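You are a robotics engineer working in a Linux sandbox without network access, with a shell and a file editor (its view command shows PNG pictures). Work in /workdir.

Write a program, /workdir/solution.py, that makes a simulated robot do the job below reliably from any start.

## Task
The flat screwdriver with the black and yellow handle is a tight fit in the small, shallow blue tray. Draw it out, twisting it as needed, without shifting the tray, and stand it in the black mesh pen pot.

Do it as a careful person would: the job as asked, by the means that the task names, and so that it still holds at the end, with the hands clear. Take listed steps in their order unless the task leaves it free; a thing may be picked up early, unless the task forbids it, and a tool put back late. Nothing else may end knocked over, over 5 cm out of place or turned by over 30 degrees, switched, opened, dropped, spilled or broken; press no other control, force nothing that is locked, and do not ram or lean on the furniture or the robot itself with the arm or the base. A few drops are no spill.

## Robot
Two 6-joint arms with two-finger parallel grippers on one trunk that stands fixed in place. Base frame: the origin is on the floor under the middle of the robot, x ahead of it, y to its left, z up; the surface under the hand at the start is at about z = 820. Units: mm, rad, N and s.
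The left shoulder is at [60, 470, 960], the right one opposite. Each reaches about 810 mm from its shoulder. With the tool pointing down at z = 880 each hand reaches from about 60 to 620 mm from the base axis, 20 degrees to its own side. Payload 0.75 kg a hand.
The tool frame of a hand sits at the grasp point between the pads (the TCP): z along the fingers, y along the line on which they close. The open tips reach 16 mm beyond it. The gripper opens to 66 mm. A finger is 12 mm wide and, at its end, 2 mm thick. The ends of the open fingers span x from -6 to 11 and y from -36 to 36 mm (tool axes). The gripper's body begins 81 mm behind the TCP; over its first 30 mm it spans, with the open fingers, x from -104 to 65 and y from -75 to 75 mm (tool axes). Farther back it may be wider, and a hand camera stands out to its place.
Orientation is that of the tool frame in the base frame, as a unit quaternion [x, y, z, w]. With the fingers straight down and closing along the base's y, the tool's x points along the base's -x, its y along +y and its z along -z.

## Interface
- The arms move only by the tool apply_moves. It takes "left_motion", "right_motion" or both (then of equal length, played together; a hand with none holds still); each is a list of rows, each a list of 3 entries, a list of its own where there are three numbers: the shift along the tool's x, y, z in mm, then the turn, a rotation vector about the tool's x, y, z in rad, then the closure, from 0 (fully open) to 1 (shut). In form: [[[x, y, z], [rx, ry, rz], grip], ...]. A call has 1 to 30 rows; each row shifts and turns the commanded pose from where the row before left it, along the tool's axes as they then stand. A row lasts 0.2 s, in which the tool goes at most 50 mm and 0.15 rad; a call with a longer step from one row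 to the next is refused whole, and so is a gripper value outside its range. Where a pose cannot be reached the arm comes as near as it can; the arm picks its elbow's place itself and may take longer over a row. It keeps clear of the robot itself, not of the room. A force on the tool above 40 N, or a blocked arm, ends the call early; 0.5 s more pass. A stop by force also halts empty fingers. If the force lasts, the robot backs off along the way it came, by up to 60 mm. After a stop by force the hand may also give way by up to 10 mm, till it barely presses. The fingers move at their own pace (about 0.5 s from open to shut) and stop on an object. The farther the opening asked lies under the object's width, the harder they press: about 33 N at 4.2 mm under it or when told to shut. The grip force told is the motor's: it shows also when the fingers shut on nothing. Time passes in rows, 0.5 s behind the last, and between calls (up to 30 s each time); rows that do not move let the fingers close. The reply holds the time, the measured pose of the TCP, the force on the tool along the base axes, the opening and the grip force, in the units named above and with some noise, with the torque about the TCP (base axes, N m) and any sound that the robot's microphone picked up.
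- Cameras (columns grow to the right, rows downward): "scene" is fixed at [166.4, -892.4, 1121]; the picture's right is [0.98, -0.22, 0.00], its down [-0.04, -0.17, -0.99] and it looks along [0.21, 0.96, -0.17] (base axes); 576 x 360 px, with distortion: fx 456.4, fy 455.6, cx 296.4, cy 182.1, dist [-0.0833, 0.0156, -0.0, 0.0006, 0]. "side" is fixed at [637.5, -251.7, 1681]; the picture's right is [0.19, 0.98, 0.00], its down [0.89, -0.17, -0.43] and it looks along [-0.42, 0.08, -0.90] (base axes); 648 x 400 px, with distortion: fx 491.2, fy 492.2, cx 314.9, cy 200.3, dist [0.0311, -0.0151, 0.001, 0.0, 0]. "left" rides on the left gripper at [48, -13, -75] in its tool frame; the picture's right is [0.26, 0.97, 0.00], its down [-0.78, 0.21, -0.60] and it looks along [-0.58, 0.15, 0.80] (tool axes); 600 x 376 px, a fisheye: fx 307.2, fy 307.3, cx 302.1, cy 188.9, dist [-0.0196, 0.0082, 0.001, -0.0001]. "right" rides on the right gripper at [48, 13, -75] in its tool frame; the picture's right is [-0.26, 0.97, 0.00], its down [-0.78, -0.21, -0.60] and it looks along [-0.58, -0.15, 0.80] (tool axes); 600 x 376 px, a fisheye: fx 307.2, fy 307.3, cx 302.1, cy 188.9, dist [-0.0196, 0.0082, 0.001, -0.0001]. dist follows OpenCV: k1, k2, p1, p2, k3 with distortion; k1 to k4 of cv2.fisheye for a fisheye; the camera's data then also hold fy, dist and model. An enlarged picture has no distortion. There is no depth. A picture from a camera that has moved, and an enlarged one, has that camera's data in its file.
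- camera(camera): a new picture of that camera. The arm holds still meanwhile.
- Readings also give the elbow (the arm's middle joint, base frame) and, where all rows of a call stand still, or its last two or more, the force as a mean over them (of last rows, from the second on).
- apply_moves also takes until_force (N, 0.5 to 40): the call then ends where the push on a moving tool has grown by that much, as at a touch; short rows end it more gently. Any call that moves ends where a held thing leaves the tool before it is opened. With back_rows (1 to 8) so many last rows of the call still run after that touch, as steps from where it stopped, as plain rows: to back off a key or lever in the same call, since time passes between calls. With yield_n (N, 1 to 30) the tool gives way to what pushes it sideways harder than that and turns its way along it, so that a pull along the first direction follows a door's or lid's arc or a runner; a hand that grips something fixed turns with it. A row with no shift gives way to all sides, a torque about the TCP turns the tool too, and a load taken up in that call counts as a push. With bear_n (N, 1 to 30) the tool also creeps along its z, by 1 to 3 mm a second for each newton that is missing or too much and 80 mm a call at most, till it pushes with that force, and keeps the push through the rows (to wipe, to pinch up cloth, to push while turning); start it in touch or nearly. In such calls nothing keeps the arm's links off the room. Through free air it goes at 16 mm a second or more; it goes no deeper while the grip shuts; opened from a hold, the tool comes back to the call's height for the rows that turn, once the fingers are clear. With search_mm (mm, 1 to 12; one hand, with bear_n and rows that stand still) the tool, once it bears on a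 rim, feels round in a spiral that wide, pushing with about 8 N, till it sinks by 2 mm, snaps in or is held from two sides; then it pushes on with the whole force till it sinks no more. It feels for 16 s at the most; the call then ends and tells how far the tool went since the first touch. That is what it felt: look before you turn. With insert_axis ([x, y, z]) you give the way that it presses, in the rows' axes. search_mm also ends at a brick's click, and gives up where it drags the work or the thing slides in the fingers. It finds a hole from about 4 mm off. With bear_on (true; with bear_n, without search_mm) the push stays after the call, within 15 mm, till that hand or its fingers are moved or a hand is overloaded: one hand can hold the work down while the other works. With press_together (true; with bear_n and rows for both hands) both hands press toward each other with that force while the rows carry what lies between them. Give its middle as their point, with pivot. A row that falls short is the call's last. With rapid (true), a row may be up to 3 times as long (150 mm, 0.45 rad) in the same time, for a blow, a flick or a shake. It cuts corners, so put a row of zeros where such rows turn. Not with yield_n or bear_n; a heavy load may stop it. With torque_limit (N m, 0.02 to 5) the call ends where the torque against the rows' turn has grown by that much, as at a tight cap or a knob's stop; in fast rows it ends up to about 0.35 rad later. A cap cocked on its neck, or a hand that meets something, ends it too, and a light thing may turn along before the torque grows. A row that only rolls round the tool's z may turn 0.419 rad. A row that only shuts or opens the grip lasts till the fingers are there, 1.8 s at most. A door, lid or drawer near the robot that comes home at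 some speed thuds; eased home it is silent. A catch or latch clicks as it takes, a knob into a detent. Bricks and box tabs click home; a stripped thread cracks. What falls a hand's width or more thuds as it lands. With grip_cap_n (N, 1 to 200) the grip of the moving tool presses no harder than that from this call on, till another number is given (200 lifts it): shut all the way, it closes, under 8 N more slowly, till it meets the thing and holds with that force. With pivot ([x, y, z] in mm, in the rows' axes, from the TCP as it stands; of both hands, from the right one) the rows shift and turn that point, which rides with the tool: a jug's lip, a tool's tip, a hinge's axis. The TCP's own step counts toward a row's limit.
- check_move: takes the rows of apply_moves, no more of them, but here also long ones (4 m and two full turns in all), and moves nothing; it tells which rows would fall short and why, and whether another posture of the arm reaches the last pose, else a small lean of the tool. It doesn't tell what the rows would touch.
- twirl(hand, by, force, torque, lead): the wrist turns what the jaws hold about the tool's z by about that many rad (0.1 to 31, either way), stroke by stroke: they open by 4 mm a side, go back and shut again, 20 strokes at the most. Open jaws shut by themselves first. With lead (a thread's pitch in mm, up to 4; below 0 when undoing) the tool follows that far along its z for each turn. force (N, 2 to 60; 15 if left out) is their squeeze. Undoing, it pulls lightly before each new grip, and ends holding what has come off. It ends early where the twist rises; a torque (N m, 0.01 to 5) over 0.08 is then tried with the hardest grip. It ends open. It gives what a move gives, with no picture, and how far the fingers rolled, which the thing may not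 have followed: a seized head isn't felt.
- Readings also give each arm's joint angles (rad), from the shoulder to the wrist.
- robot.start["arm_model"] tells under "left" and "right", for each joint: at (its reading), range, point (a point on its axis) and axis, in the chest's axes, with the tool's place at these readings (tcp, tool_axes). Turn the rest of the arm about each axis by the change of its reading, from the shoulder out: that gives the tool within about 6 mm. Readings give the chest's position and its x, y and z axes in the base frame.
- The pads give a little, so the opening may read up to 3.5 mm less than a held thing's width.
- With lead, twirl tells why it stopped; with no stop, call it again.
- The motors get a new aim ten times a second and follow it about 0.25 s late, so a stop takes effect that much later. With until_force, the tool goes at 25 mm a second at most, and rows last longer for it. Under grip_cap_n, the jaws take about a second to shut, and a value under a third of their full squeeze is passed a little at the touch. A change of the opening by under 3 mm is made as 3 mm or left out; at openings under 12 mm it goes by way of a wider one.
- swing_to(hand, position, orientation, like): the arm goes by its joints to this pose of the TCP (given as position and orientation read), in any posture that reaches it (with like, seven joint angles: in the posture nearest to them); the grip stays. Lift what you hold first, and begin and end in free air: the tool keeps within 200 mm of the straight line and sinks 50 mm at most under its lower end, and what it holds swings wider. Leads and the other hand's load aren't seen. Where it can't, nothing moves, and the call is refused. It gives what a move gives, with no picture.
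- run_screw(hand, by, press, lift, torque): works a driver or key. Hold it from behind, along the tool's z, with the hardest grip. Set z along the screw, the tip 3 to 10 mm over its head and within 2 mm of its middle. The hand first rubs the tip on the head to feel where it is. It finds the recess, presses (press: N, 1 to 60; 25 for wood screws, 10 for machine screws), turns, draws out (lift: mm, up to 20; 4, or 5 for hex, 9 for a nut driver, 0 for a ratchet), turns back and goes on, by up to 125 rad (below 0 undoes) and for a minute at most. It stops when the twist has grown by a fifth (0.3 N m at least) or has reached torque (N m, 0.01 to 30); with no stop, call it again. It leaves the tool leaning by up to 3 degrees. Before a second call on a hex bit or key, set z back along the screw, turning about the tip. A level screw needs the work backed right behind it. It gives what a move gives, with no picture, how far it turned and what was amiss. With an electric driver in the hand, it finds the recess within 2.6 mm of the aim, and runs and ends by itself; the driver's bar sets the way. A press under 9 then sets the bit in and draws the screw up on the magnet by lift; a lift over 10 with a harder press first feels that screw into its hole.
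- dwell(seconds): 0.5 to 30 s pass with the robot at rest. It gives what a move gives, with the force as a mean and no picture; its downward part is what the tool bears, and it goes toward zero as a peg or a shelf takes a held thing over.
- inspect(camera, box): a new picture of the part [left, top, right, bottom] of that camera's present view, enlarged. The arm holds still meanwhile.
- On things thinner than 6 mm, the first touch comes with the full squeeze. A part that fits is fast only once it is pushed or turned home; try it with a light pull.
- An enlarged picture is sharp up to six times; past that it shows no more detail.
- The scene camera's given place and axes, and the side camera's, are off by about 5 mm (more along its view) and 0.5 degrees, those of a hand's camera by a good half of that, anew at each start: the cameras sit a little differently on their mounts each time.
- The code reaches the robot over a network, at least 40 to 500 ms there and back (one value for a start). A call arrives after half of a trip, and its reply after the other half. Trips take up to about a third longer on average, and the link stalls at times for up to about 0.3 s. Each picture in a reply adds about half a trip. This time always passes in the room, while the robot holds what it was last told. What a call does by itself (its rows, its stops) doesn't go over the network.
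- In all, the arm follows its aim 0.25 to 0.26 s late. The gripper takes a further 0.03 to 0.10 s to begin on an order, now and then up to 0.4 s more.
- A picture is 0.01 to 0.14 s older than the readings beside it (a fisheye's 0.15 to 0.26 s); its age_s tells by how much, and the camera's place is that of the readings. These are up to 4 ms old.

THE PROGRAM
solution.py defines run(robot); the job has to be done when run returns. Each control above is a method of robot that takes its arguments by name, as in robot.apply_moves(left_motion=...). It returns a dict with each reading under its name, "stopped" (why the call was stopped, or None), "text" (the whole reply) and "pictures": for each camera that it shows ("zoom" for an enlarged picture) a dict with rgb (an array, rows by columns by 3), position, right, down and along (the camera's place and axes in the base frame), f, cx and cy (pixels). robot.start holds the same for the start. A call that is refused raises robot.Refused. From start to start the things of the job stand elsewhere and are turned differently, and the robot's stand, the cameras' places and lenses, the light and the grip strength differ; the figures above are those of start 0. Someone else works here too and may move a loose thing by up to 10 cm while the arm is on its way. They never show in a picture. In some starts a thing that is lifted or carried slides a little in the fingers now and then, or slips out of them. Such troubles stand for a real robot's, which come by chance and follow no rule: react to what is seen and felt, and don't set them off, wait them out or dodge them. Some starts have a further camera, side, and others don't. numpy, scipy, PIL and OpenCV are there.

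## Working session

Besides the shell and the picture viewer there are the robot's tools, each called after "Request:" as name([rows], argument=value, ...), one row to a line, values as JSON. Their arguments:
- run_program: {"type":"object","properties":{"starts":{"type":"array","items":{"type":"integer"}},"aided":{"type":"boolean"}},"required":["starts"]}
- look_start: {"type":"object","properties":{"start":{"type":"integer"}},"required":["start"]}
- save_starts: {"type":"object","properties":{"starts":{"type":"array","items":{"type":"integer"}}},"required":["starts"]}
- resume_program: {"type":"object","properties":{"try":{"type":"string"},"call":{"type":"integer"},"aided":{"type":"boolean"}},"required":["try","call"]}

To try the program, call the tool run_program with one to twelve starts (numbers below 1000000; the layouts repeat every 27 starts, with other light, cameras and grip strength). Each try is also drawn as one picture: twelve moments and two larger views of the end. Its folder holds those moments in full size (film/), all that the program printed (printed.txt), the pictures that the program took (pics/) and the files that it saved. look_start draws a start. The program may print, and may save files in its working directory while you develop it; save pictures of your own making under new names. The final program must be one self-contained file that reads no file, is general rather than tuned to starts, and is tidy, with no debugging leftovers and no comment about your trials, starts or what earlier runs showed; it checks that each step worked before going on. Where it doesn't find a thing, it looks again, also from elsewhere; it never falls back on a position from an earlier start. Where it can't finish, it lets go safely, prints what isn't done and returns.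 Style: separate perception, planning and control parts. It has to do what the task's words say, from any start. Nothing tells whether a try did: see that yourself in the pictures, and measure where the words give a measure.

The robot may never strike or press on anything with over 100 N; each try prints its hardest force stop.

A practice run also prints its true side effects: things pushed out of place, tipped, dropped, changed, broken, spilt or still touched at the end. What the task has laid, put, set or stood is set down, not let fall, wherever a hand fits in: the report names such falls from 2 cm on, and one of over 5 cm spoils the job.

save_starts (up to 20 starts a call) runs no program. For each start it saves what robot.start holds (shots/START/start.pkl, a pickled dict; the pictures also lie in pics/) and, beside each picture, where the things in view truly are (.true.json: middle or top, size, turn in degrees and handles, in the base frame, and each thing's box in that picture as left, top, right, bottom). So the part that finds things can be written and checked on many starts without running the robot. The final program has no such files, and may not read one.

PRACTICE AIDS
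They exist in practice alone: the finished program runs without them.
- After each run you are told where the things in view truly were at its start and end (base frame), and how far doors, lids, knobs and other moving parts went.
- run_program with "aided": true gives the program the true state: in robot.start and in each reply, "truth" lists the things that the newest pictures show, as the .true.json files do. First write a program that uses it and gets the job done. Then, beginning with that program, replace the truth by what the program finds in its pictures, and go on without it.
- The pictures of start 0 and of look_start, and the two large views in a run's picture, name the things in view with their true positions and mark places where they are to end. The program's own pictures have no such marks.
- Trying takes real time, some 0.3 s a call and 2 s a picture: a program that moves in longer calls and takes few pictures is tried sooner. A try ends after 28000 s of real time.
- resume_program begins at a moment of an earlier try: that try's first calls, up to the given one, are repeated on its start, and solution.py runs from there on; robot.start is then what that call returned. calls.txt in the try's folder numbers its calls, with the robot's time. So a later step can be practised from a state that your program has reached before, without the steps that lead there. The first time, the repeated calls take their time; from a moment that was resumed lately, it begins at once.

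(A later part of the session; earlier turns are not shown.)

```bash
cd /workdir && cat src/h_job.py
```

```text
class Job:
    """The steps of the job. Each checks its outcome and raises Setback where it is not as it should be."""

    def __init__(self, robot):
        self.robot = robot
        self.arms = [Arm(robot, "right"), Arm(robot, "left")]
        self.fixed_cameras = [name for name in ("scene", "side") if name in robot.start["pictures"]]
        self.pot = self.tray = self.table_edge = None
        self.tried_facings = []
        self.left_at_pot = False

    @property
    def holder(self):
        return next((arm for arm in self.arms if arm.held), None)

    def other(self, arm):
        return self.arms[1 - self.arms.index(arm)]

    def next_step(self):
        """Does the step that is due. Tells whether the job is done."""
        if self.holder:
            self.deliver(self.holder)
        elif self.left_at_pot and self.confirm():
            return True
        else:
            self.pick(self.arms, self.survey())
        return False

    def deliver(self, arm):
        """Stands the screwdriver in the pot, or lays it down for the other hand or for a better grasp."""
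        other = self.other(arm)
        plan = plan_standing(arm.kinematics, arm.held, self.pot, self.tried_facings)
        possible = sees_tip(arm.held) and plan.comfort > -0.1 and len(self.tried_facings) < 2
        afresh = {taker: min(plan_standing(taker.kinematics, nominal_hold(GRASP_ANGLES[0]), self.pot).comfort,
                             COMFORTABLE / 2) for taker in (arm, other)}
        if not possible or plan.comfort < afresh[other]:
            table = self.survey_table()
            for taker in [other] if possible else sorted(afresh, key=afresh.get, reverse=True):
                rest = plan_rest(arm.kinematics, arm.held, taker.kinematics, table)
                if rest:
                    self.lay_down(arm, rest)
                    return self.pick([taker], rest.choice)
        if not possible:
            self.tried_facings = []
            raise Setback("there is no free place to lay the screwdriver down")
        return self.stand(arm, plan)

    def fixed_views(self):
        return [View(self.robot.camera(camera=name)["pictures"][name]) for name in self.fixed_cameras]

    def hand_views(self, swing):
        """Pictures of the table from the hands that are free."""
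        views = []
        for arm in self.arms:
            if not arm.held:
                arm.retire(swing)
                views.append(arm.look(study=len(arm.finger_evidence) < 2))
        return views

    def survey(self):
        """Finds the screwdriver, which it gives, the pot and the tray, from further places while one is missing."""
        views, driver, pot = [], None, None
        for swing in LOOKOUTS:
            overhead = self.hand_views(swing)
            views = overhead + (views or self.fixed_views())
            if driver is None:
                found, fit = best_fit(map(find_driver, overhead))
                driver = found if fit > GOOD_FIT else self.follow_hint(views)
            pot = find_pot(views) if pot is None else pot
            if driver is not None and pot is not None:
                tray = find_tray(views)
                self.pot, self.tray = pot, at_height(driver.middle, TABLE_Z) if tray is None else tray
                self.table_edge = find_table_edge(views, self.tray)
                return driver
        raise Setback("the screwdriver was not found" if driver is None else "the pen pot was not found")

    def follow_hint(self, views):
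        """Turns a hand camera to where any picture hints at the screwdriver, and finds it from there."""
        hint, fit = best_fit(map(find_driver, views))
        if fit < 0.3:
            return None
        for arm in sorted(self.arms, key=lambda arm: length(hint.middle - arm.kinematics.shoulder)):
            swing = arm.kinematics.inward * heading(hint.middle - arm.kinematics.shoulder)
            arm.retire(np.clip(swing, PARKED, max(LOOKOUTS)))
            driver, fit = find_driver(arm.look())
            if fit > FAIR_FIT:
                return driver
        return None

    def survey_table(self):
        """Looks with the free hand and the fixed cameras at what stands on the table."""
        views = self.hand_views(LOOKOUTS[0]) + self.fixed_views()
        pot, tray = find_pot(views), find_tray(views)
        self.pot = self.pot if pot is None else pot
        self.tray = self.tray if tray is None else tray
        return Table(self.table_edge, self.tray, self.pot, clutter_map(views))

    def pick(self, arms, driver):
        """Grasps the lying screwdriver by its handle, with the best suited of the given arms, and lifts it."""
        self.tried_facings, self.left_at_pot = [], False
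        arm, plan = plan_pick(arms, driver, self.pot)
        if arm is None:
            raise Setback("the screwdriver lies out of reach")
        self.other(arm).retire(PARKED)
        arm.set_opening(APPROACH_OPENING)
        arm.travel(plan.posture)
        hold = nominal_hold(plan.choice)
        self.approach(arm, hold, driver)
        arm.set_opening(0.0)
        arm.held = hold
        try:
            before = arm.look_at_load()
        except Setback:
            self.let_go(arm)
            raise
        self.draw_out(arm, before)

    def approach(self, arm, hold, driver):
        """Steps down to the handle, with a look at each step, till it lies midway between the open fingers."""
        stage, last = 0, len(APPROACH) - 1
        for look in range(16):
            seen, fit = track_driver(arm.look(study=look == 0), driver)
            if fit < FAIR_FIT:
                raise Setback("the screwdriver is not where it was")
            moved = length(seen.middle - driver.middle) > 12.0 or seen.axis @ driver.axis < np.cos(0.15)
            driver = seen
            poses = approach_poses(hold, driver)
            if moved and stage > 0:
                arm.rise(poses[0].position[2])
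                stage = 0
            elif stage == last and arm.is_at(poses[last], np.array([4.0, 1.0, 3.0]) * (1.0 + look / 10.0)):
                return
            elif stage == last or arm.is_at(poses[stage], (30.0, 10.0, 6.0)[stage]):
                stage = min(stage + 1, last)
            arm.settle(poses[stage], [3.0, 0.7, 2.0] if stage == last else [4.0, 2.5, 4.0], (25.0, 20.0, 12.0, 8.0)[stage])
        raise Setback("the fingers could not be centred on the handle")

    def draw_out(self, arm, before):
        """Lifts the screwdriver slowly, and with a twist about its axis if the tray comes along."""
        grasp = arm.pose
        driver = arm.held.carried_by(grasp)
        for twist in (0.0, 0.2, -0.2):
            if twist:
                arm.glide(grasp, 4.0)
                arm.glide(Pose(grasp.position + 4.0 * UP, turn(twist * driver.axis) @ grasp.axes), 2.0)
            arm.settle(Pose(grasp.position + 30.0 * UP, arm.pose.axes), 8.0, 5.0)
            if not tray_came_along(before, arm.look_at_load()):
                arm.rise(grasp.position[2] + LIFT)
                arm.look_at_load()
                return
        arm.glide(grasp, 4.0)
        self.let_go(arm)
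        raise Setback("the screwdriver does not come free of the tray")

    def lay_down(self, arm, plan):
        """Lays the screwdriver on the table."""
        self.other(arm).retire(PARKED)
        arm.travel(plan.posture)
        for rise in (60.0, 20.0):
            with suppress(Setback):
                arm.look_at_load()
            arm.settle(arm.kinematics.raised(approach_poses(arm.held, plan.choice)[-1], rise), 6.0)
        if not arm.touch_down(approach_poses(arm.held, plan.choice)[-1]):
            raise Setback("the screwdriver did not come to rest on the table")
        self.let_go(arm)

    def let_go(self, arm):
        """Opens the fingers round the lying screwdriver and leaves it upward."""
        arm.held = None
        arm.set_opening(APPROACH_OPENING)
        arm.rise(TABLE_Z + 200.0)

    def stand(self, arm, plan):
        """Lowers the tip into the pot, sets it on the floor and lets go."""
        facing = plan.choice
        self.tried_facings.append(facing)
        self.other(arm).retire(PARKED)
        arm.travel(plan.posture)
        if not self.scan_for_pot(arm, facing):
            self.seek_pot(arm)
        elif rate_standing(arm.kinematics, arm.held, self.pot, facing).comfort > -0.1:
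            self.enter_pot(arm, facing)
            if not arm.touch_down(standing_pose(arm.held, self.pot, facing, POT_FLOOR)):
                raise Setback("the tip did not reach the floor of the pot")
            arm.held, self.left_at_pot = None, True
            arm.set_opening(FULL_OPENING)
            arm.glide(withdrawn(arm.pose), 10.0)

    def spot_pot(self, arm, reach):
        """Looks past the screwdriver for the pot, within reach of the tip. Tells whether it is there."""
        view = arm.look_at_load()
        foot, evidence = fit_pot(view, arm.pose.to_base(arm.held.tip), reach)
        if evidence > GOOD_POT:
            self.pot = foot
        return evidence > GOOD_POT

    def scan_for_pot(self, arm, facing):
        """Looks for the pot where it was last seen, then round that place. Tells whether it was found."""
        for pose in viewing_poses(arm.kinematics, arm.held, self.pot, facing):
            if arm.kinematics.track(straight_path(arm.pose, pose, 20.0), arm.joints):
                if not arm.is_at(pose, 15.0):
                    arm.glide(pose)
                if self.spot_pot(arm, 110.0):
                    return True
        return False

    def seek_pot(self, arm):
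        """Draws the loaded hand out of the way and looks for the pot with the other cameras."""
        arm.retire(LOOKOUTS[1])
        views = self.fixed_views()
        for swing in LOOKOUTS:
            views += self.hand_views(swing)
            pot = find_pot(views)
            if pot is not None:
                self.pot = pot
                return
        raise Setback("the pen pot was not found")

    def enter_pot(self, arm, facing):
        """Steps down into the pot, each step only when a look shows the tip over its middle."""
        for height, tolerance in zip(TIP_HEIGHTS, (7.0, 9.0, 7.0)):
            for _ in range(5):
                arm.settle(standing_pose(arm.held, self.pot, facing, height), 3.5, 12.0)
                if not self.spot_pot(arm, 110.0 if height > POT_HEIGHT else 30.0):
                    raise Setback("the pen pot is not under the tip")
                aim = standing_pose(arm.held, self.pot, facing, height)
                if length(level(arm.pose.to_base(arm.held.tip) - aim.to_base(arm.held.tip))) < tolerance:
                    break
            else:
                raise Setback("the tip could not be centred in the pot")

    def confirm(self):
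        """Takes the hands away and tells whether the screwdriver is seen standing in the pot by itself."""
        for arm in self.arms:
            arm.rise(TABLE_Z + 290.0)
        return any(find_driver_in_pot(view, self.pot)[1] > POOR_FIT
                   for swing in LOOKOUTS for view in self.hand_views(swing) + self.fixed_views())

    def recover(self):
        """Brings the hands up into free air after a setback, and notes if the screwdriver has been lost."""
        for arm in self.arms:
            with suppress(Setback):
                hanging = arm.held is not None and arm.held.carried_by(arm.pose).axis[2] < -0.5
                if arm.held:
                    arm.set_opening(0.0)
                    if not arm.grips_handle():
                        arm.held, self.left_at_pot = None, hanging
                arm.rise(TABLE_Z + (320.0 if hanging else 200.0))

    def give_up(self):
        """Lays down what is still held and takes the hands away."""
        with suppress(Setback):
            arm = self.holder
            rest = arm and plan_rest(arm.kinematics, arm.held, arm.kinematics, self.survey_table())
            if rest:
                self.lay_down(arm, rest)
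        for arm in self.arms:
            with suppress(Setback):
                if not arm.held:
                    arm.retire(PARKED)


def run(robot):
    job = Job(robot)
    trouble = "too many steps were needed"
    for _ in range(MOST_STEPS):
        try:
            if job.next_step():
                print("Done: the screwdriver stands in the pen pot.")
                return
        except Setback as setback:
            trouble = setback
            print(f"Trying again: {setback}.")
            job.recover()
    job.give_up()
    print(f"Not done: the screwdriver does not stand in the pen pot; {trouble}.")
```

Request:
run_program(starts=[0,16,26,10,15,25,9,24])

```text
start 0: the program ran to its end; ended at 226 s after 137 calls; force stops 0; side effects: none; picture: runs/016_start0/film.png
truly, at the start (base frame, mm): flat screwdriver middle [443.0, -217.0, 880.0], turned 35.0 degrees; desk pen pot top [380.0, -60.0, 824.0], turned 89.0 degrees; parts tray middle [450.0, -220.0, 845.0], turned 0.0 degrees; pen pot middle [380.0, -60.0, 869.0], turned 89.0 degrees; film roll middle [540.0, -480.0, 990.0], turned 0.0 degrees; tape roll middle [560.0, -80.0, 844.0], turned 0.0 degrees
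truly, at the end (base frame, mm): flat screwdriver middle [409.0, -62.0, 922.0], turned 164.0 degrees; desk pen pot top [378.0, -60.0, 824.0], turned 89.0 degrees; parts tray middle [448.0, -220.0, 845.0], turned 0.0 degrees; film roll middle [540.0, -480.0, 990.0], turned 0.0 degrees; pen pot middle [378.0, -60.0, 869.0], turned 89.0 degrees
Trying again: injected drop.
Trying again: the screwdriver is not where it was.
Done: the screwdriver stands in the pen pot.

start 16: the program ran to its end; ended at 165 s after 121 calls; force stops 0; side effects: none; picture: runs/016_start16/film.png
truly, at the start (base frame, mm): flat screwdriver middle [443.0, -167.0, 880.0], turned 35.0 degrees; desk pen pot top [275.0, 107.0, 824.0], turned -42.0 degrees; parts tray middle [450.0, -170.0, 845.0], turned 0.0 degrees; pen pot middle [275.0, 107.0, 869.0], turned -42.0 degrees; film roll middle [540.0, -429.0, 990.0], turned -1.0 degrees; tape roll middle [560.0, -30.0, 844.0], turned 0.0 degrees; soap box middle [650.0, 350.0, 850.0], turned 80.0 degrees; tea box middle [720.0, 150.0, 855.0], turned 70.0 degrees
truly, at the end (base frame, mm): flat screwdriver middle [293.0, 130.0, 922.0], turned -137.0 degrees; desk pen pot top [273.0, 106.0, 824.0], turned -43.0 degrees; parts tray middle [449.0, -171.0, 845.0], turned 0.0 degrees; film roll middle [540.0, -429.0, 990.0], turned -1.0 degrees; pen pot middle [273.0, 106.0, 869.0], turned -43.0 degrees
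Trying again: injected drop.
Done: the screwdriver stands in the pen pot.

start 26: the program ran to its end; ended at 167 s after 112 calls; force stops 0; side effects: none; picture: runs/016_start26/film.png
truly, at the start (base frame, mm): flat screwdriver middle [443.0, -167.0, 880.0], turned 35.0 degrees; desk pen pot top [401.0, -9.0, 824.0], turned -63.0 degrees; parts tray middle [450.0, -170.0, 845.0], turned 0.0 degrees; pen pot middle [401.0, -9.0, 869.0], turned -63.0 degrees; tape roll middle [560.0, -30.0, 844.0], turned 0.0 degrees; film roll middle [540.0, -430.0, 990.0], turned 0.0 degrees; tea box middle [720.0, 150.0, 855.0], turned 70.0 degrees
truly, at the end (base frame, mm): flat screwdriver middle [426.0, 2.0, 922.0], turned -170.0 degrees; desk pen pot top [399.0, -9.0, 824.0], turned -63.0 degrees; parts tray middle [450.0, -171.0, 845.0], turned 1.0 degrees; film roll middle [540.0, -430.0, 990.0], turned 0.0 degrees
Trying again: injected drop.
Done: the screwdriver stands in the pen pot.

start 10: the program ran to its end; ended at 1255 s after 912 calls; force stops 0; side effects: none; picture: runs/016_start10/film.png
truly, at the start (base frame, mm): flat screwdriver middle [493.0, -217.0, 880.0], turned 35.0 degrees; desk pen pot top [456.0, -46.0, 824.0], turned -104.0 degrees; parts tray middle [500.0, -220.0, 845.0], turned 0.0 degrees; pen pot middle [456.0, -46.0, 869.0], turned -104.0 degrees; film roll middle [590.0, -480.0, 990.0], turned 0.0 degrees; tape roll middle [610.0, -80.0, 844.0], turned 0.0 degrees
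truly, at the end (base frame, mm): flat screwdriver middle [443.0, -202.0, 867.0], turned 165.0 degrees; desk pen pot top [456.0, -46.0, 824.0], turned -104.0 degrees; parts tray middle [499.0, -220.0, 845.0], turned 0.0 degrees; film roll middle [590.0, -480.0, 990.0], turned 0.0 degrees
Trying again: injected drop.
Trying again: the screwdriver was not found.
Trying again: the screwdriver was not found.
Trying again: the screwdriver was not found.
Trying again: the screwdriver was not found.
Trying again: the screwdriver was not found.
Trying again: the screwdriver was not found.
Trying again: the screwdriver was not found.
Trying again: the screwdriver was not found.
Trying again: the screwdriver was not found.
Trying again: the screwdriver was not found.
Trying again: the screwdriver was not found.
Trying again: the screwdriver was not found.
Trying again: the screwdriver was not found.
Trying again: the screwdriver was not found.
Not done: the screwdriver does not stand in the pen pot; the screwdriver was not found.

start 15: the program ran to its end; ended at 1064 s after 892 calls; force stops 0; side effects: none; picture: runs/016_start15/film.png
truly, at the start (base frame, mm): flat screwdriver middle [493.0, -167.0, 880.0], turned 35.0 degrees; desk pen pot top [425.0, -11.0, 824.0], turned -39.0 degrees; parts tray middle [500.0, -170.0, 845.0], turned 0.0 degrees; pen pot middle [425.0, -11.0, 869.0], turned -39.0 degrees; tape roll middle [610.0, -30.0, 844.0], turned 0.0 degrees; film roll middle [590.0, -430.0, 990.0], turned 0.0 degrees
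truly, at the end (base frame, mm): flat screwdriver middle [423.0, -117.0, 870.0], turned 151.0 degrees; desk pen pot top [425.0, -12.0, 824.0], turned -39.0 degrees; parts tray middle [499.0, -170.0, 845.0], turned 0.0 degrees; film roll middle [590.0, -430.0, 990.0], turned 0.0 degrees
Trying again: injected drop.
Trying again: the screwdriver was not found.
Trying again: the screwdriver was not found.
Trying again: the screwdriver was not found.
Trying again: the screwdriver was not found.
Trying again: the screwdriver was not found.
Trying again: the screwdriver was not found.
Trying again: the screwdriver was not found.
Trying again: the screwdriver was not found.
Trying again: the screwdriver was not found.
Trying again: the screwdriver was not found.
Trying again: the screwdriver was not found.
Trying again: the screwdriver was not found.
Trying again: the screwdriver was not found.
Trying again: the screwdriver was not found.
Not done: the screwdriver does not stand in the pen pot; the screwdriver was not found.

start 25: the program ran to its end; ended at 681 s after 574 calls; force stops 0; side effects: none; picture: runs/016_start25/film.png
truly, at the start (base frame, mm): flat screwdriver middle [443.0, -167.0, 880.0], turned 35.0 degrees; desk pen pot top [350.0, 80.0, 824.0], turned -69.0 degrees; parts tray middle [450.0, -170.0, 845.0], turned 0.0 degrees; pen pot middle [350.0, 80.0, 869.0], turned -69.0 degrees; tape roll middle [560.0, -30.0, 844.0], turned 0.0 degrees; film roll middle [540.0, -430.0, 990.0], turned 0.0 degrees; tea box middle [720.0, 150.0, 855.0], turned 70.0 degrees; soap box middle [650.0, 350.0, 850.0], turned 80.0 degrees
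truly, at the end (base frame, mm): flat screwdriver middle [587.0, -79.0, 869.0], turned 134.0 degrees; desk pen pot top [350.0, 80.0, 824.0], turned -69.0 degrees; parts tray middle [448.0, -170.0, 845.0], turned 0.0 degrees; film roll middle [540.0, -430.0, 990.0], turned 0.0 degrees; earbud box middle [600.0, 600.0, 875.0], turned 100.0 degrees
Trying again: injected drop.
Trying again: the screwdriver was not found.
Trying again: the screwdriver was not found.
Trying again: the screwdriver was not found.
Trying again: the screwdriver was not found.
Trying again: the screwdriver was not found.
Trying again: the screwdriver was not found.
Trying again: the screwdriver was not found.
Trying again: the screwdriver was not found.
Trying again: the screwdriver was not found.
Trying again: the screwdriver was not found.
Trying again: the screwdriver was not found.
Trying again: the screwdriver was not found.
Trying again: the screwdriver was not found.
Trying again: the screwdriver was not found.
Not done: the screwdriver does not stand in the pen pot; the screwdriver was not found.

start 9: the program ran to its end; ended at 98 s after 64 calls; force stops 0; side effects: none; picture: runs/016_start9/film.png
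truly, at the start (base frame, mm): flat screwdriver middle [543.0, -217.0, 880.0], turned 35.0 degrees; desk pen pot top [495.0, -11.0, 824.0], turned 71.0 degrees; parts tray middle [550.0, -220.0, 845.0], turned 0.0 degrees; pen pot middle [495.0, -11.0, 869.0], turned 71.0 degrees; film roll middle [640.0, -480.0, 990.0], turned 0.0 degrees; tape roll middle [660.0, -80.0, 844.0], turned 0.0 degrees
truly, at the end (base frame, mm): flat screwdriver middle [516.0, 8.0, 922.0], turned -155.0 degrees; desk pen pot top [493.0, -13.0, 824.0], turned 71.0 degrees; parts tray middle [550.0, -220.0, 845.0], turned 0.0 degrees
Trying again: injected drop.
Done: the screwdriver stands in the pen pot.

start 24: the program ran to its end; ended at 113 s after 61 calls; force stops 0; side effects: none; picture: runs/016_start24/film.png
truly, at the start (base frame, mm): flat screwdriver middle [443.0, -217.0, 880.0], turned 35.0 degrees; desk pen pot top [409.0, 51.0, 824.0], turned -59.0 degrees; parts tray middle [450.0, -220.0, 845.0], turned 0.0 degrees; pen pot middle [409.0, 51.0, 869.0], turned -59.0 degrees; film roll middle [540.0, -480.0, 990.0], turned 0.0 degrees; tape roll middle [560.0, -80.0, 844.0], turned 0.0 degrees
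truly, at the end (base frame, mm): flat screwdriver middle [424.0, 76.0, 922.0], turned -134.0 degrees; desk pen pot top [408.0, 50.0, 824.0], turned -59.0 degrees; parts tray middle [450.0, -220.0, 845.0], turned 0.0 degrees; film roll middle [540.0, -480.0, 990.0], turned 0.0 degrees; pen pot middle [408.0, 50.0, 869.0], turned -59.0 degrees
Trying again: injected drop.
Done: the screwdriver stands in the pen pot.
```

View /workdir/runs/016_start10/film.png

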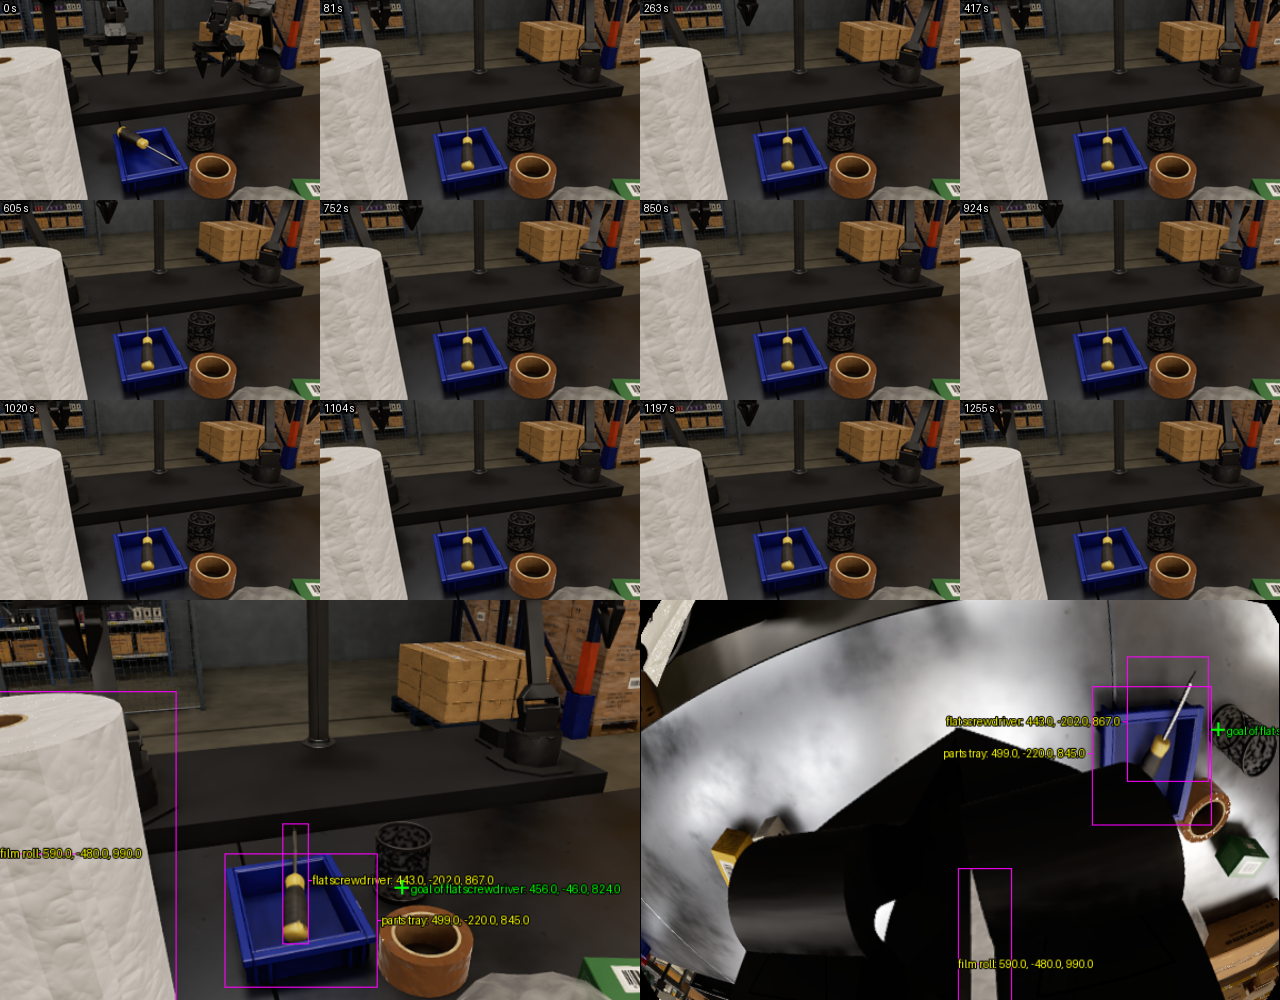

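```bash
cd /workdir && cat src/a_common.py src/b_view.py src/c_driver.py; ls runs/016_start10 runs/016_start10/pics | head -60
```

```text
"""Takes the black and yellow screwdriver out of the blue tray and stands it, tip down, in the mesh pen pot.

Perception finds the things in the pictures by fitting their shapes, planning chooses hands, poses and
paths from the arms' kinematics, and control moves the arms while it keeps looking through the hand cameras.
Lengths are in mm and angles in rad, in the base frame unless a name says otherwise.
"""
import itertools
from collections import namedtuple
from contextlib import suppress
from functools import cached_property

import cv2
import numpy as np
from scipy import ndimage
from scipy.spatial.transform import Rotation

UP = np.array([0.0, 0.0, 1.0])
TABLE_Z = 820.0
WORK_AREA = ((180.0, 780.0), (-480.0, 520.0))

# The screwdriver, by stations along its axis from the butt: a yellow cap, a black grip, a yellow collar, the blade.
DRIVER_LENGTH = 214.0
HANDLE_STATIONS = np.array([0.0, 1.0, 3.0, 6.0, 15.0, 40.0, 56.0, 65.0, 73.0, 87.0, 94.0, 99.0, 102.0, 103.5])
HANDLE_RADII = np.array([9.5, 12.5, 14.2, 15.2, 16.3, 16.4, 15.8, 14.1, 12.4, 11.7, 13.0, 12.7, 10.0, 6.5])
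CAP_END, COLLAR_START = 12.7, 77.6
CAP_MIDDLE, GRIP_MIDDLE, COLLAR_MIDDLE = 7.0, 50.0, 91.0
HANDLE_RADIUS = 16.0

TRAY_SIZE, TRAY_HEIGHT = (200.0, 160.0), 50.0
POT_RADIUS, POT_HEIGHT, POT_FLOOR = 40.0, 98.0, 4.0
POT_RING_HEIGHTS = (4.0, 94.0)

FULL_OPENING = 66.0
# The corners of a finger's outline as its hand camera sees it (tool axes, y from the pad's face).
FINGER_OUTLINE = np.array([[11.4, 12.8, -4.0], [8.3, 0.5, 16.3], [-1.7, 0.3, 15.8], [-14.1, 3.5, -20.0]])


def unit(v):
    v = np.asarray(v, float)
    return v / np.maximum(np.linalg.norm(v, axis=-1, keepdims=True), 1e-9)


def length(v):
    return np.linalg.norm(v, axis=-1)


def level(v):
    return np.asarray(v, float) * [1.0, 1.0, 0.0]


def at_height(point, z):
    return level(point) + z * UP


def heading(v):
    return float(np.arctan2(v[1], v[0]))


def bearing(angle):
    return np.stack([np.cos(angle), np.sin(angle), np.zeros_like(angle)], -1)


def turn(rotvec):
    return Rotation.from_rotvec(rotvec).as_matrix()


def rotvec_of(matrix):
    return Rotation.from_matrix(matrix).as_rotvec()


def ramp(x, low, high):
    return np.clip((x - low) / (high - low), 0.0, 1.0)


def lattice(*axes):
    return np.stack(np.meshgrid(*axes, indexing="ij"), -1)


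class Pose(namedtuple("Pose", "position axes")):
    """A frame: its origin, and its axes as the columns of a matrix."""

    def to_base(self, points):
        return self.position + np.asarray(points, float) @ self.axes.T

    def to_local(self, points):
        return (np.asarray(points, float) - self.position) @ self.axes

    def shifted(self, offset):
        return Pose(self.position + offset, self.axes)


class Driver(namedtuple("Driver", "butt axis")):
    """The screwdriver: the butt of its handle and the direction from there to its tip."""

    def at(self, station):
        return self.butt + np.multiply.outer(station, self.axis)

    @property
    def middle(self):
        return self.at(GRIP_MIDDLE)

    @property
    def tip(self):
        return self.at(DRIVER_LENGTH)

    def seen_from(self, pose):
        return Driver(pose.to_local(self.butt), self.axis @ pose.axes)

    def carried_by(self, pose):
        return Driver(pose.to_base(self.butt), pose.axes @ self.axis)


# ---------------------------------------------------------------- perception

GOOD_FIT, FAIR_FIT, POOR_FIT = 0.72, 0.58, 0.45
GOOD_POT = 0.44


class View:
    """A picture together with its camera."""

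    def __init__(self, picture):
        self.rgb = np.asarray(picture["rgb"], np.float32)
        self.height, self.width = self.rgb.shape[:2]
        u, _, vt = np.linalg.svd(np.stack([picture["right"], picture["down"], picture["along"]], 1))
        self.pose = Pose(np.asarray(picture["position"], float), u @ vt)
        self.focal = np.array([picture["f"], picture.get("fy", picture["f"])], float)
        self.centre = np.array([picture["cx"], picture["cy"]], float)
        self.dist = np.asarray(picture.get("dist", np.zeros(5)), float)
        self.fisheye = picture.get("model") == "fisheye"
        self.unhidden = np.ones((self.height, self.width), np.uint8)

    @cached_property
    def colour(self):
        """The picture without its colour cast, judged from its grey parts."""
        patches = cv2.blur(self.rgb, (5, 5))[::4, ::4].reshape(-1, 3)
        top, low = patches.max(1), patches.min(1)
        grey = patches[(top > 35) & (top < 240) & (top - low < 0.2 * top)]
        cast = np.median(grey / grey.mean(1, keepdims=True), 0) if len(grey) >= 100 else np.ones(3)
        return cv2.GaussianBlur(self.rgb / cast.astype(np.float32), (0, 0), 0.6)

    @cached_property
    def shade(self):
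        """Log brightness, in which a contrast counts the same in any light."""
        return np.log(self.rgb.mean(2) + 12.0)

    @cached_property
    def yellow(self):
        red, green, blue = cv2.split(self.colour)
        saturation = (np.minimum(red, green) - blue) / (np.maximum(red, green) + 25.0)
        hue = (green - blue) / np.maximum(red - blue, 1.0)
        return ramp(saturation, 0.10, 0.24) * ramp(hue, 0.54, 0.64) * ramp(hue, 1.3, 1.1)

    @cached_property
    def blue(self):
        red, green, blue = cv2.split(self.colour)
        return ramp((blue - np.maximum(red, green)) / (blue + 15.0), 0.15, 0.25)

    @cached_property
    def vivid(self):
        smooth = cv2.GaussianBlur(self.colour, (0, 0), 1.5)
        return ramp((smooth.max(2) - smooth.min(2)) / (smooth.max(2) + 25.0), 0.15, 0.3)

    def project(self, points):
        x, y, z = np.moveaxis(self.pose.to_local(points), -1, 0)
        k = self.dist
        if self.fisheye:
            radius = np.hypot(x, y) + 1e-9
            angle = np.minimum(np.arctan2(radius, z), 1.5)
            scale = angle * np.polyval([k[3], k[2], k[1], k[0], 1.0], angle**2) / radius
            u, v = x * scale, y * scale
        else:
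            x, y = np.clip([x, y] / np.maximum(z, 1e-3), -1.2, 1.2)
            r2 = x * x + y * y
            scale = np.polyval([k[4], k[1], k[0], 1.0], r2)
            u = x * scale + 2 * k[2] * x * y + k[3] * (r2 + 2 * x * x)
            v = y * scale + 2 * k[3] * x * y + k[2] * (r2 + 2 * y * y)
        return np.stack([u, v], -1) * self.focal + self.centre

    def rays(self, pixels):
        """Unit directions of the given pixels."""
        flat = ((np.asarray(pixels, float) - self.centre) / self.focal).reshape(-1, 1, 2)
        if self.fisheye:
            flat = cv2.fisheye.undistortPoints(flat, np.eye(3), self.dist[:4])
        else:
            flat = cv2.undistortPoints(flat, np.eye(3), self.dist)
        local = np.concatenate([flat.reshape(-1, 2), np.ones((len(flat), 1))], 1)
        return unit(local @ self.pose.axes.T)

    def on_level(self, pixels, z):
        """Where the given pixels meet the level plane at height z."""
        rays = self.rays(pixels)
        return self.pose.position + rays * ((z - self.pose.position[2]) / np.minimum(rays[:, 2:], -1e-3))

    def contains(self, pixels, margin=1):
        return np.all((pixels >= margin) & (pixels <= [self.width - 1 - margin, self.height - 1 - margin]), -1)

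    def shows(self, pixels):
        return self.contains(pixels) & (sample(self.unhidden, pixels, 0) > 0)

    def pixels_per_mm(self, point):
        return float(self.focal[0] / length(point - self.pose.position))


def sample(image, pixels, order=1):
    return ndimage.map_coordinates(image, [pixels[..., 1], pixels[..., 0]], order=order, mode="nearest")


def blurred(image, sigma):
    return cv2.GaussianBlur(image, (0, 0), max(sigma, 0.3))


def normals_of(tangents):
    return unit(tangents[..., ::-1] * [-1.0, 1.0])


CAMERA_OFFSETS = lattice(*[np.arange(-9.0, 9.1, 1.0)] * 3).reshape(-1, 3)


def finger_evidence(view, tool, opening):
    """For each of CAMERA_OFFSETS, how well the fingers' outline fits if the camera sits that far off its given place."""
    corners = FINGER_OUTLINE + [0.0, opening / 2, 0.0]
    shares = np.linspace(0.15, 0.85, 8)[:, None]
    points = np.concatenate([a + shares * (b - a) for a, b in zip(corners, corners[1:])])
    tangents = np.repeat(unit(np.diff(corners, axis=0)), len(shares), 0)
    mirror = np.array([1.0, -1.0, 1.0])
    points, tangents = np.concatenate([points, points * mirror]), np.concatenate([tangents, -tangents * mirror])
    outward = 1.5 * normals_of(view.project(tool.to_base(points + tangents)) - view.project(tool.to_base(points)))
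    pixels = view.project(tool.to_base(points - CAMERA_OFFSETS[:, None]))
    light = blurred(view.rgb.mean(2), 1.0) ** 0.6
    return np.tanh((sample(light, pixels + outward) - sample(light, pixels - outward)) / 8.0).mean(1)


def camera_offset(evidence):
    """The hand camera's true place relative to its given one (tool axes); zero where the fingers do not show."""
    weights = np.exp((evidence - evidence.max()) / 0.02 - (length(CAMERA_OFFSETS) / 4.0) ** 2 / 2)
    return weights @ CAMERA_OFFSETS / weights.sum() if evidence.max() > 0.15 else np.zeros(3)


def gap_between_fingers(view, tool, opening, held):
    """A mask of what a hand camera shows of the table between the shut fingers, past the handle."""
    end, heel = FINGER_OUTLINE[2:] + [0.0, opening / 2 - 0.7, 0.0]
    edge = end + np.linspace(0.0, 2.2, 8)[:, None] * (heel - end)
    outline = view.project(tool.to_base(np.vstack([edge, edge[::-1] * [1.0, -1.0, 1.0]])))
    mask = cv2.fillPoly(np.zeros_like(view.unhidden), [np.int32(outline)], 1)
    for point, radius in zip(tool.to_base(held.at(HANDLE_STATIONS)), HANDLE_RADII):
        cv2.circle(mask, np.int32(view.project(point)).tolist(), int(radius * view.pixels_per_mm(point)), 0, -1)
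    return mask


def render_yellow(origin, rays, driver, girth, blur):
    """How yellow each ray would look if the handle, its radii scaled by girth, lay as given."""
    offset = origin - driver.butt
    along = rays @ driver.axis
    across = np.maximum(1.0 - along**2, 0.01)
    start = offset @ driver.axis
    nearest = -(rays @ offset - start * along) / across
    miss2 = np.maximum(offset @ offset - start**2 - nearest**2 * across, 0.0)
    depth = np.outer(np.sqrt(1.0 / across), np.linspace(-19.0, 19.0, 21))
    station = (start + nearest * along)[:, None] + depth * along[:, None]
    radial = np.sqrt(miss2[:, None] + depth**2 * across[:, None])
    outside = np.maximum(radial - girth * np.interp(station, HANDLE_STATIONS, HANDLE_RADII),
                         np.maximum(-station, station - HANDLE_STATIONS[-1]))
    rows = np.arange(len(rays))
    entered = outside < 0
    hit = entered.any(1)
    first = np.where(hit, entered.argmax(1), outside.argmin(1))
    before = np.maximum(first - 1, 0)
    back = np.where(hit, -outside[rows, first] / np.maximum(outside[rows, before] - outside[rows, first], 1e-6), 0.0)
    met = station[rows, first] + np.clip(back, 0, 1) * (station[rows, before] - station[rows, first])
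    band = ramp(np.maximum(CAP_END - met, met - COLLAR_START), -1.5 * blur, 1.5 * blur)
    return band * ramp(outside.min(1), blur, -blur)


def handle_pixels(view, driver, margin):
    """An even spread of pixels over the two yellow ends and what lies round them."""
    square = lattice(*[np.linspace(-1.0, 1.0, 36)] * 2).reshape(-1, 2)
    disc = 1.1 * (HANDLE_RADIUS + 4.0 + margin) * square[length(square) <= 1.0]
    ends = driver.at(np.array([CAP_MIDDLE, COLLAR_MIDDLE]))
    pixels = np.concatenate([view.project(end) + disc * view.pixels_per_mm(end) for end in ends])
    return pixels[view.contains(pixels)]


def fit_driver(view, guess, range_sigma, slant_sigma):
    """Fits the handle's yellow ends to the picture. Gives the screwdriver and how well it fits, from 0 to 1.

    The sigmas tell how far the guess is trusted in what one picture shows least: the distance from the
    camera, and the slant toward it."""
    sight = unit(guess.middle - view.pose.position)
    side = unit(np.cross(guess.axis, sight))
    shifts, slants = np.array([side, np.cross(sight, side), sight]), np.array([side, np.cross(side, guess.axis)])
    sigma = np.array([30.0, 30.0, range_sigma, 0.3, slant_sigma, 0.02])

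    def decode(x):
        axis = unit(guess.axis + x[3:5] @ slants)
        return Driver(guess.middle + x[:3] @ shifts - GRIP_MIDDLE * axis, axis), 1.0 + x[5]

    x = np.zeros(6)
    scale = view.pixels_per_mm(guess.middle)
    for blur, margin in ((5.0, 14.0), (2.5, 7.0), (max(1.0, 1.2 / scale), 3.0)):
        pixels = handle_pixels(view, decode(x)[0], margin)
        if len(pixels) < 600:
            return guess, 0.0
        seen, rays = sample(blurred(view.yellow, 0.45 * blur * scale), pixels), view.rays(pixels)

        def misfit(x):
            return np.concatenate([render_yellow(view.pose.position, rays, *decode(x), blur) - seen, x / sigma])

        steps = np.array([1.0, 1.0, 1.0, 0.01, 0.01, 0.02]) * blur * 0.3
        for _ in range(8):
            error = misfit(x)
            slopes = np.stack([(misfit(x + d) - error) / h for d, h in zip(np.diag(steps), steps)], 1)
            change = np.linalg.lstsq(slopes, -error, rcond=None)[0]
            x = x + change / max(1.0, np.abs(change / steps).max() / 8.0)
            if np.abs(change / steps).max() < 0.4:
                break
    driver, girth = decode(x)
    drawn = render_yellow(view.pose.position, rays, driver, girth, blur)
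    at_cap = length(pixels - view.project(driver.at(CAP_MIDDLE))) < length(pixels - view.project(driver.at(COLLAR_MIDDLE)))
    overlaps = [np.minimum(drawn, seen)[end].sum() / max(np.maximum(drawn, seen)[end].sum(), 1.0)
                for end in (at_cap, ~at_cap)]
    return driver, float(np.sqrt(np.prod(overlaps)))


def black_grip(view, driver):
    """Near 1 where the stretch between the yellow ends is colourless and darker than they are."""
    grip = view.project(driver.at(np.linspace(38.0, 58.0, 7)))
    ends = view.project(driver.at(np.array([CAP_MIDDLE, COLLAR_MIDDLE])))
    red = blurred(view.colour[..., 0], 1.0)
    darker = ramp(np.median(sample(red, grip)) / (sample(red, ends).max() + 1.0), 1.1, 0.8)
    return darker * ramp(np.median(sample(view.vivid, grip)), 1.0, 0.6)


def recognise(view, guess, range_sigma, slant_sigma):
    """Like fit_driver, but the fit counts only as far as the grip looks black."""
    driver, fit = fit_driver(view, guess, range_sigma, slant_sigma)
    return driver, fit * black_grip(view, driver)


def best_fit(fits):
    return max(fits, key=lambda entry: entry[1], default=(None, 0.0))


def yellow_blobs(view, most=10):
    """The middles and areas (pixels) of the yellow patches, largest first."""
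    mask = cv2.morphologyEx((view.yellow > 0.5).astype(np.uint8), cv2.MORPH_CLOSE, np.ones((3, 3), np.uint8))
    _, _, stats, middles = cv2.connectedComponentsWithStats(mask)
    blobs = []
    for middle, area in zip(middles[1:], stats[1:, cv2.CC_STAT_AREA]):
        spots = np.concatenate([view.on_level(middle, TABLE_Z + rise) for rise in (HANDLE_RADIUS, 65.0)])
        if area >= 10 and any(in_work_area(spot) and 60 < area / view.pixels_per_mm(spot) ** 2 < 2000 for spot in spots):
            blobs.append((middle, area))
    return [middle for middle, _ in sorted(blobs, key=lambda blob: -blob[1])[:most]]


def in_work_area(point):
    return all(low <= value <= high for value, (low, high) in zip(point, WORK_AREA))


def find_driver(view):
    """Searches the whole picture for the screwdriver, lying on the table or in the tray. Gives it and its fit."""
    spacing = COLLAR_MIDDLE - CAP_MIDDLE
    guesses = []
    for pair in itertools.permutations(yellow_blobs(view), 2):
        on_blue = blue_around(view, np.mean(pair, 0), 0.6 * length(pair[0] - pair[1]))
        cap, collar = view.on_level(pair, TABLE_Z + (TRAY_HEIGHT + 10.0 if on_blue else HANDLE_RADIUS))
        axis = unit(collar - cap)
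        guess = Driver((cap + collar) / 2 - (CAP_MIDDLE + spacing / 2) * axis, axis)
        mismatch = abs(np.log(length(collar - cap) / spacing))
        if mismatch < 0.5 and black_grip(view, guess) > 0.3:
            guesses.append((mismatch, guess))
    guesses.sort(key=lambda entry: entry[0])
    return best_fit(recognise(view, guess, 6.0, 0.05) for _, guess in guesses[:8])


def track_driver(view, last_seen):
    """Fits the lying screwdriver near where it was last seen, or else anywhere in the picture."""
    fits = [fit_driver(view, last_seen, 15.0, 0.08)]
    if fits[0][1] < GOOD_FIT:
        found, fit = find_driver(view)
        if fit > POOR_FIT:
            fits.append(fit_driver(view, found, 15.0, 0.08))
    return best_fit(fits)


def blue_around(view, pixel, radius):
    circle = pixel + radius * bearing(np.linspace(0.0, 2 * np.pi, 24, endpoint=False))[:, :2]
    return sample(view.blue, circle).mean() > 0.25


runs/016_start10:
calls.txt
film
film.png
pics
printed.txt
solution.py
trace.txt

runs/016_start10/pics:
000_left.json
000_left.png
000_right.json
000_right.png
000_scene.json
000_scene.png
000_side.json
000_side.png
005_right.json
005_right.png
010_left.json
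010_left.png
011_scene.json
011_scene.png
012_side.json
012_side.png
019_right.json
019_right.png
022_right.json
022_right.png
027_right.json
027_right.png
034_right.json
034_right.png
038_right.json
038_right.png
041_right.json
041_right.png
045_right.json
045_right.png
056_right.json
056_right.png
060_left.json
060_left.png
061_scene.json
061_scene.png
062_side.json
062_side.png
066_right.json
066_right.png
069_left.json
069_left.png
070_scene.json
070_scene.png
071_side.json
071_side.png
075_right.json
075_right.png
079_left.json
079_left.png
```

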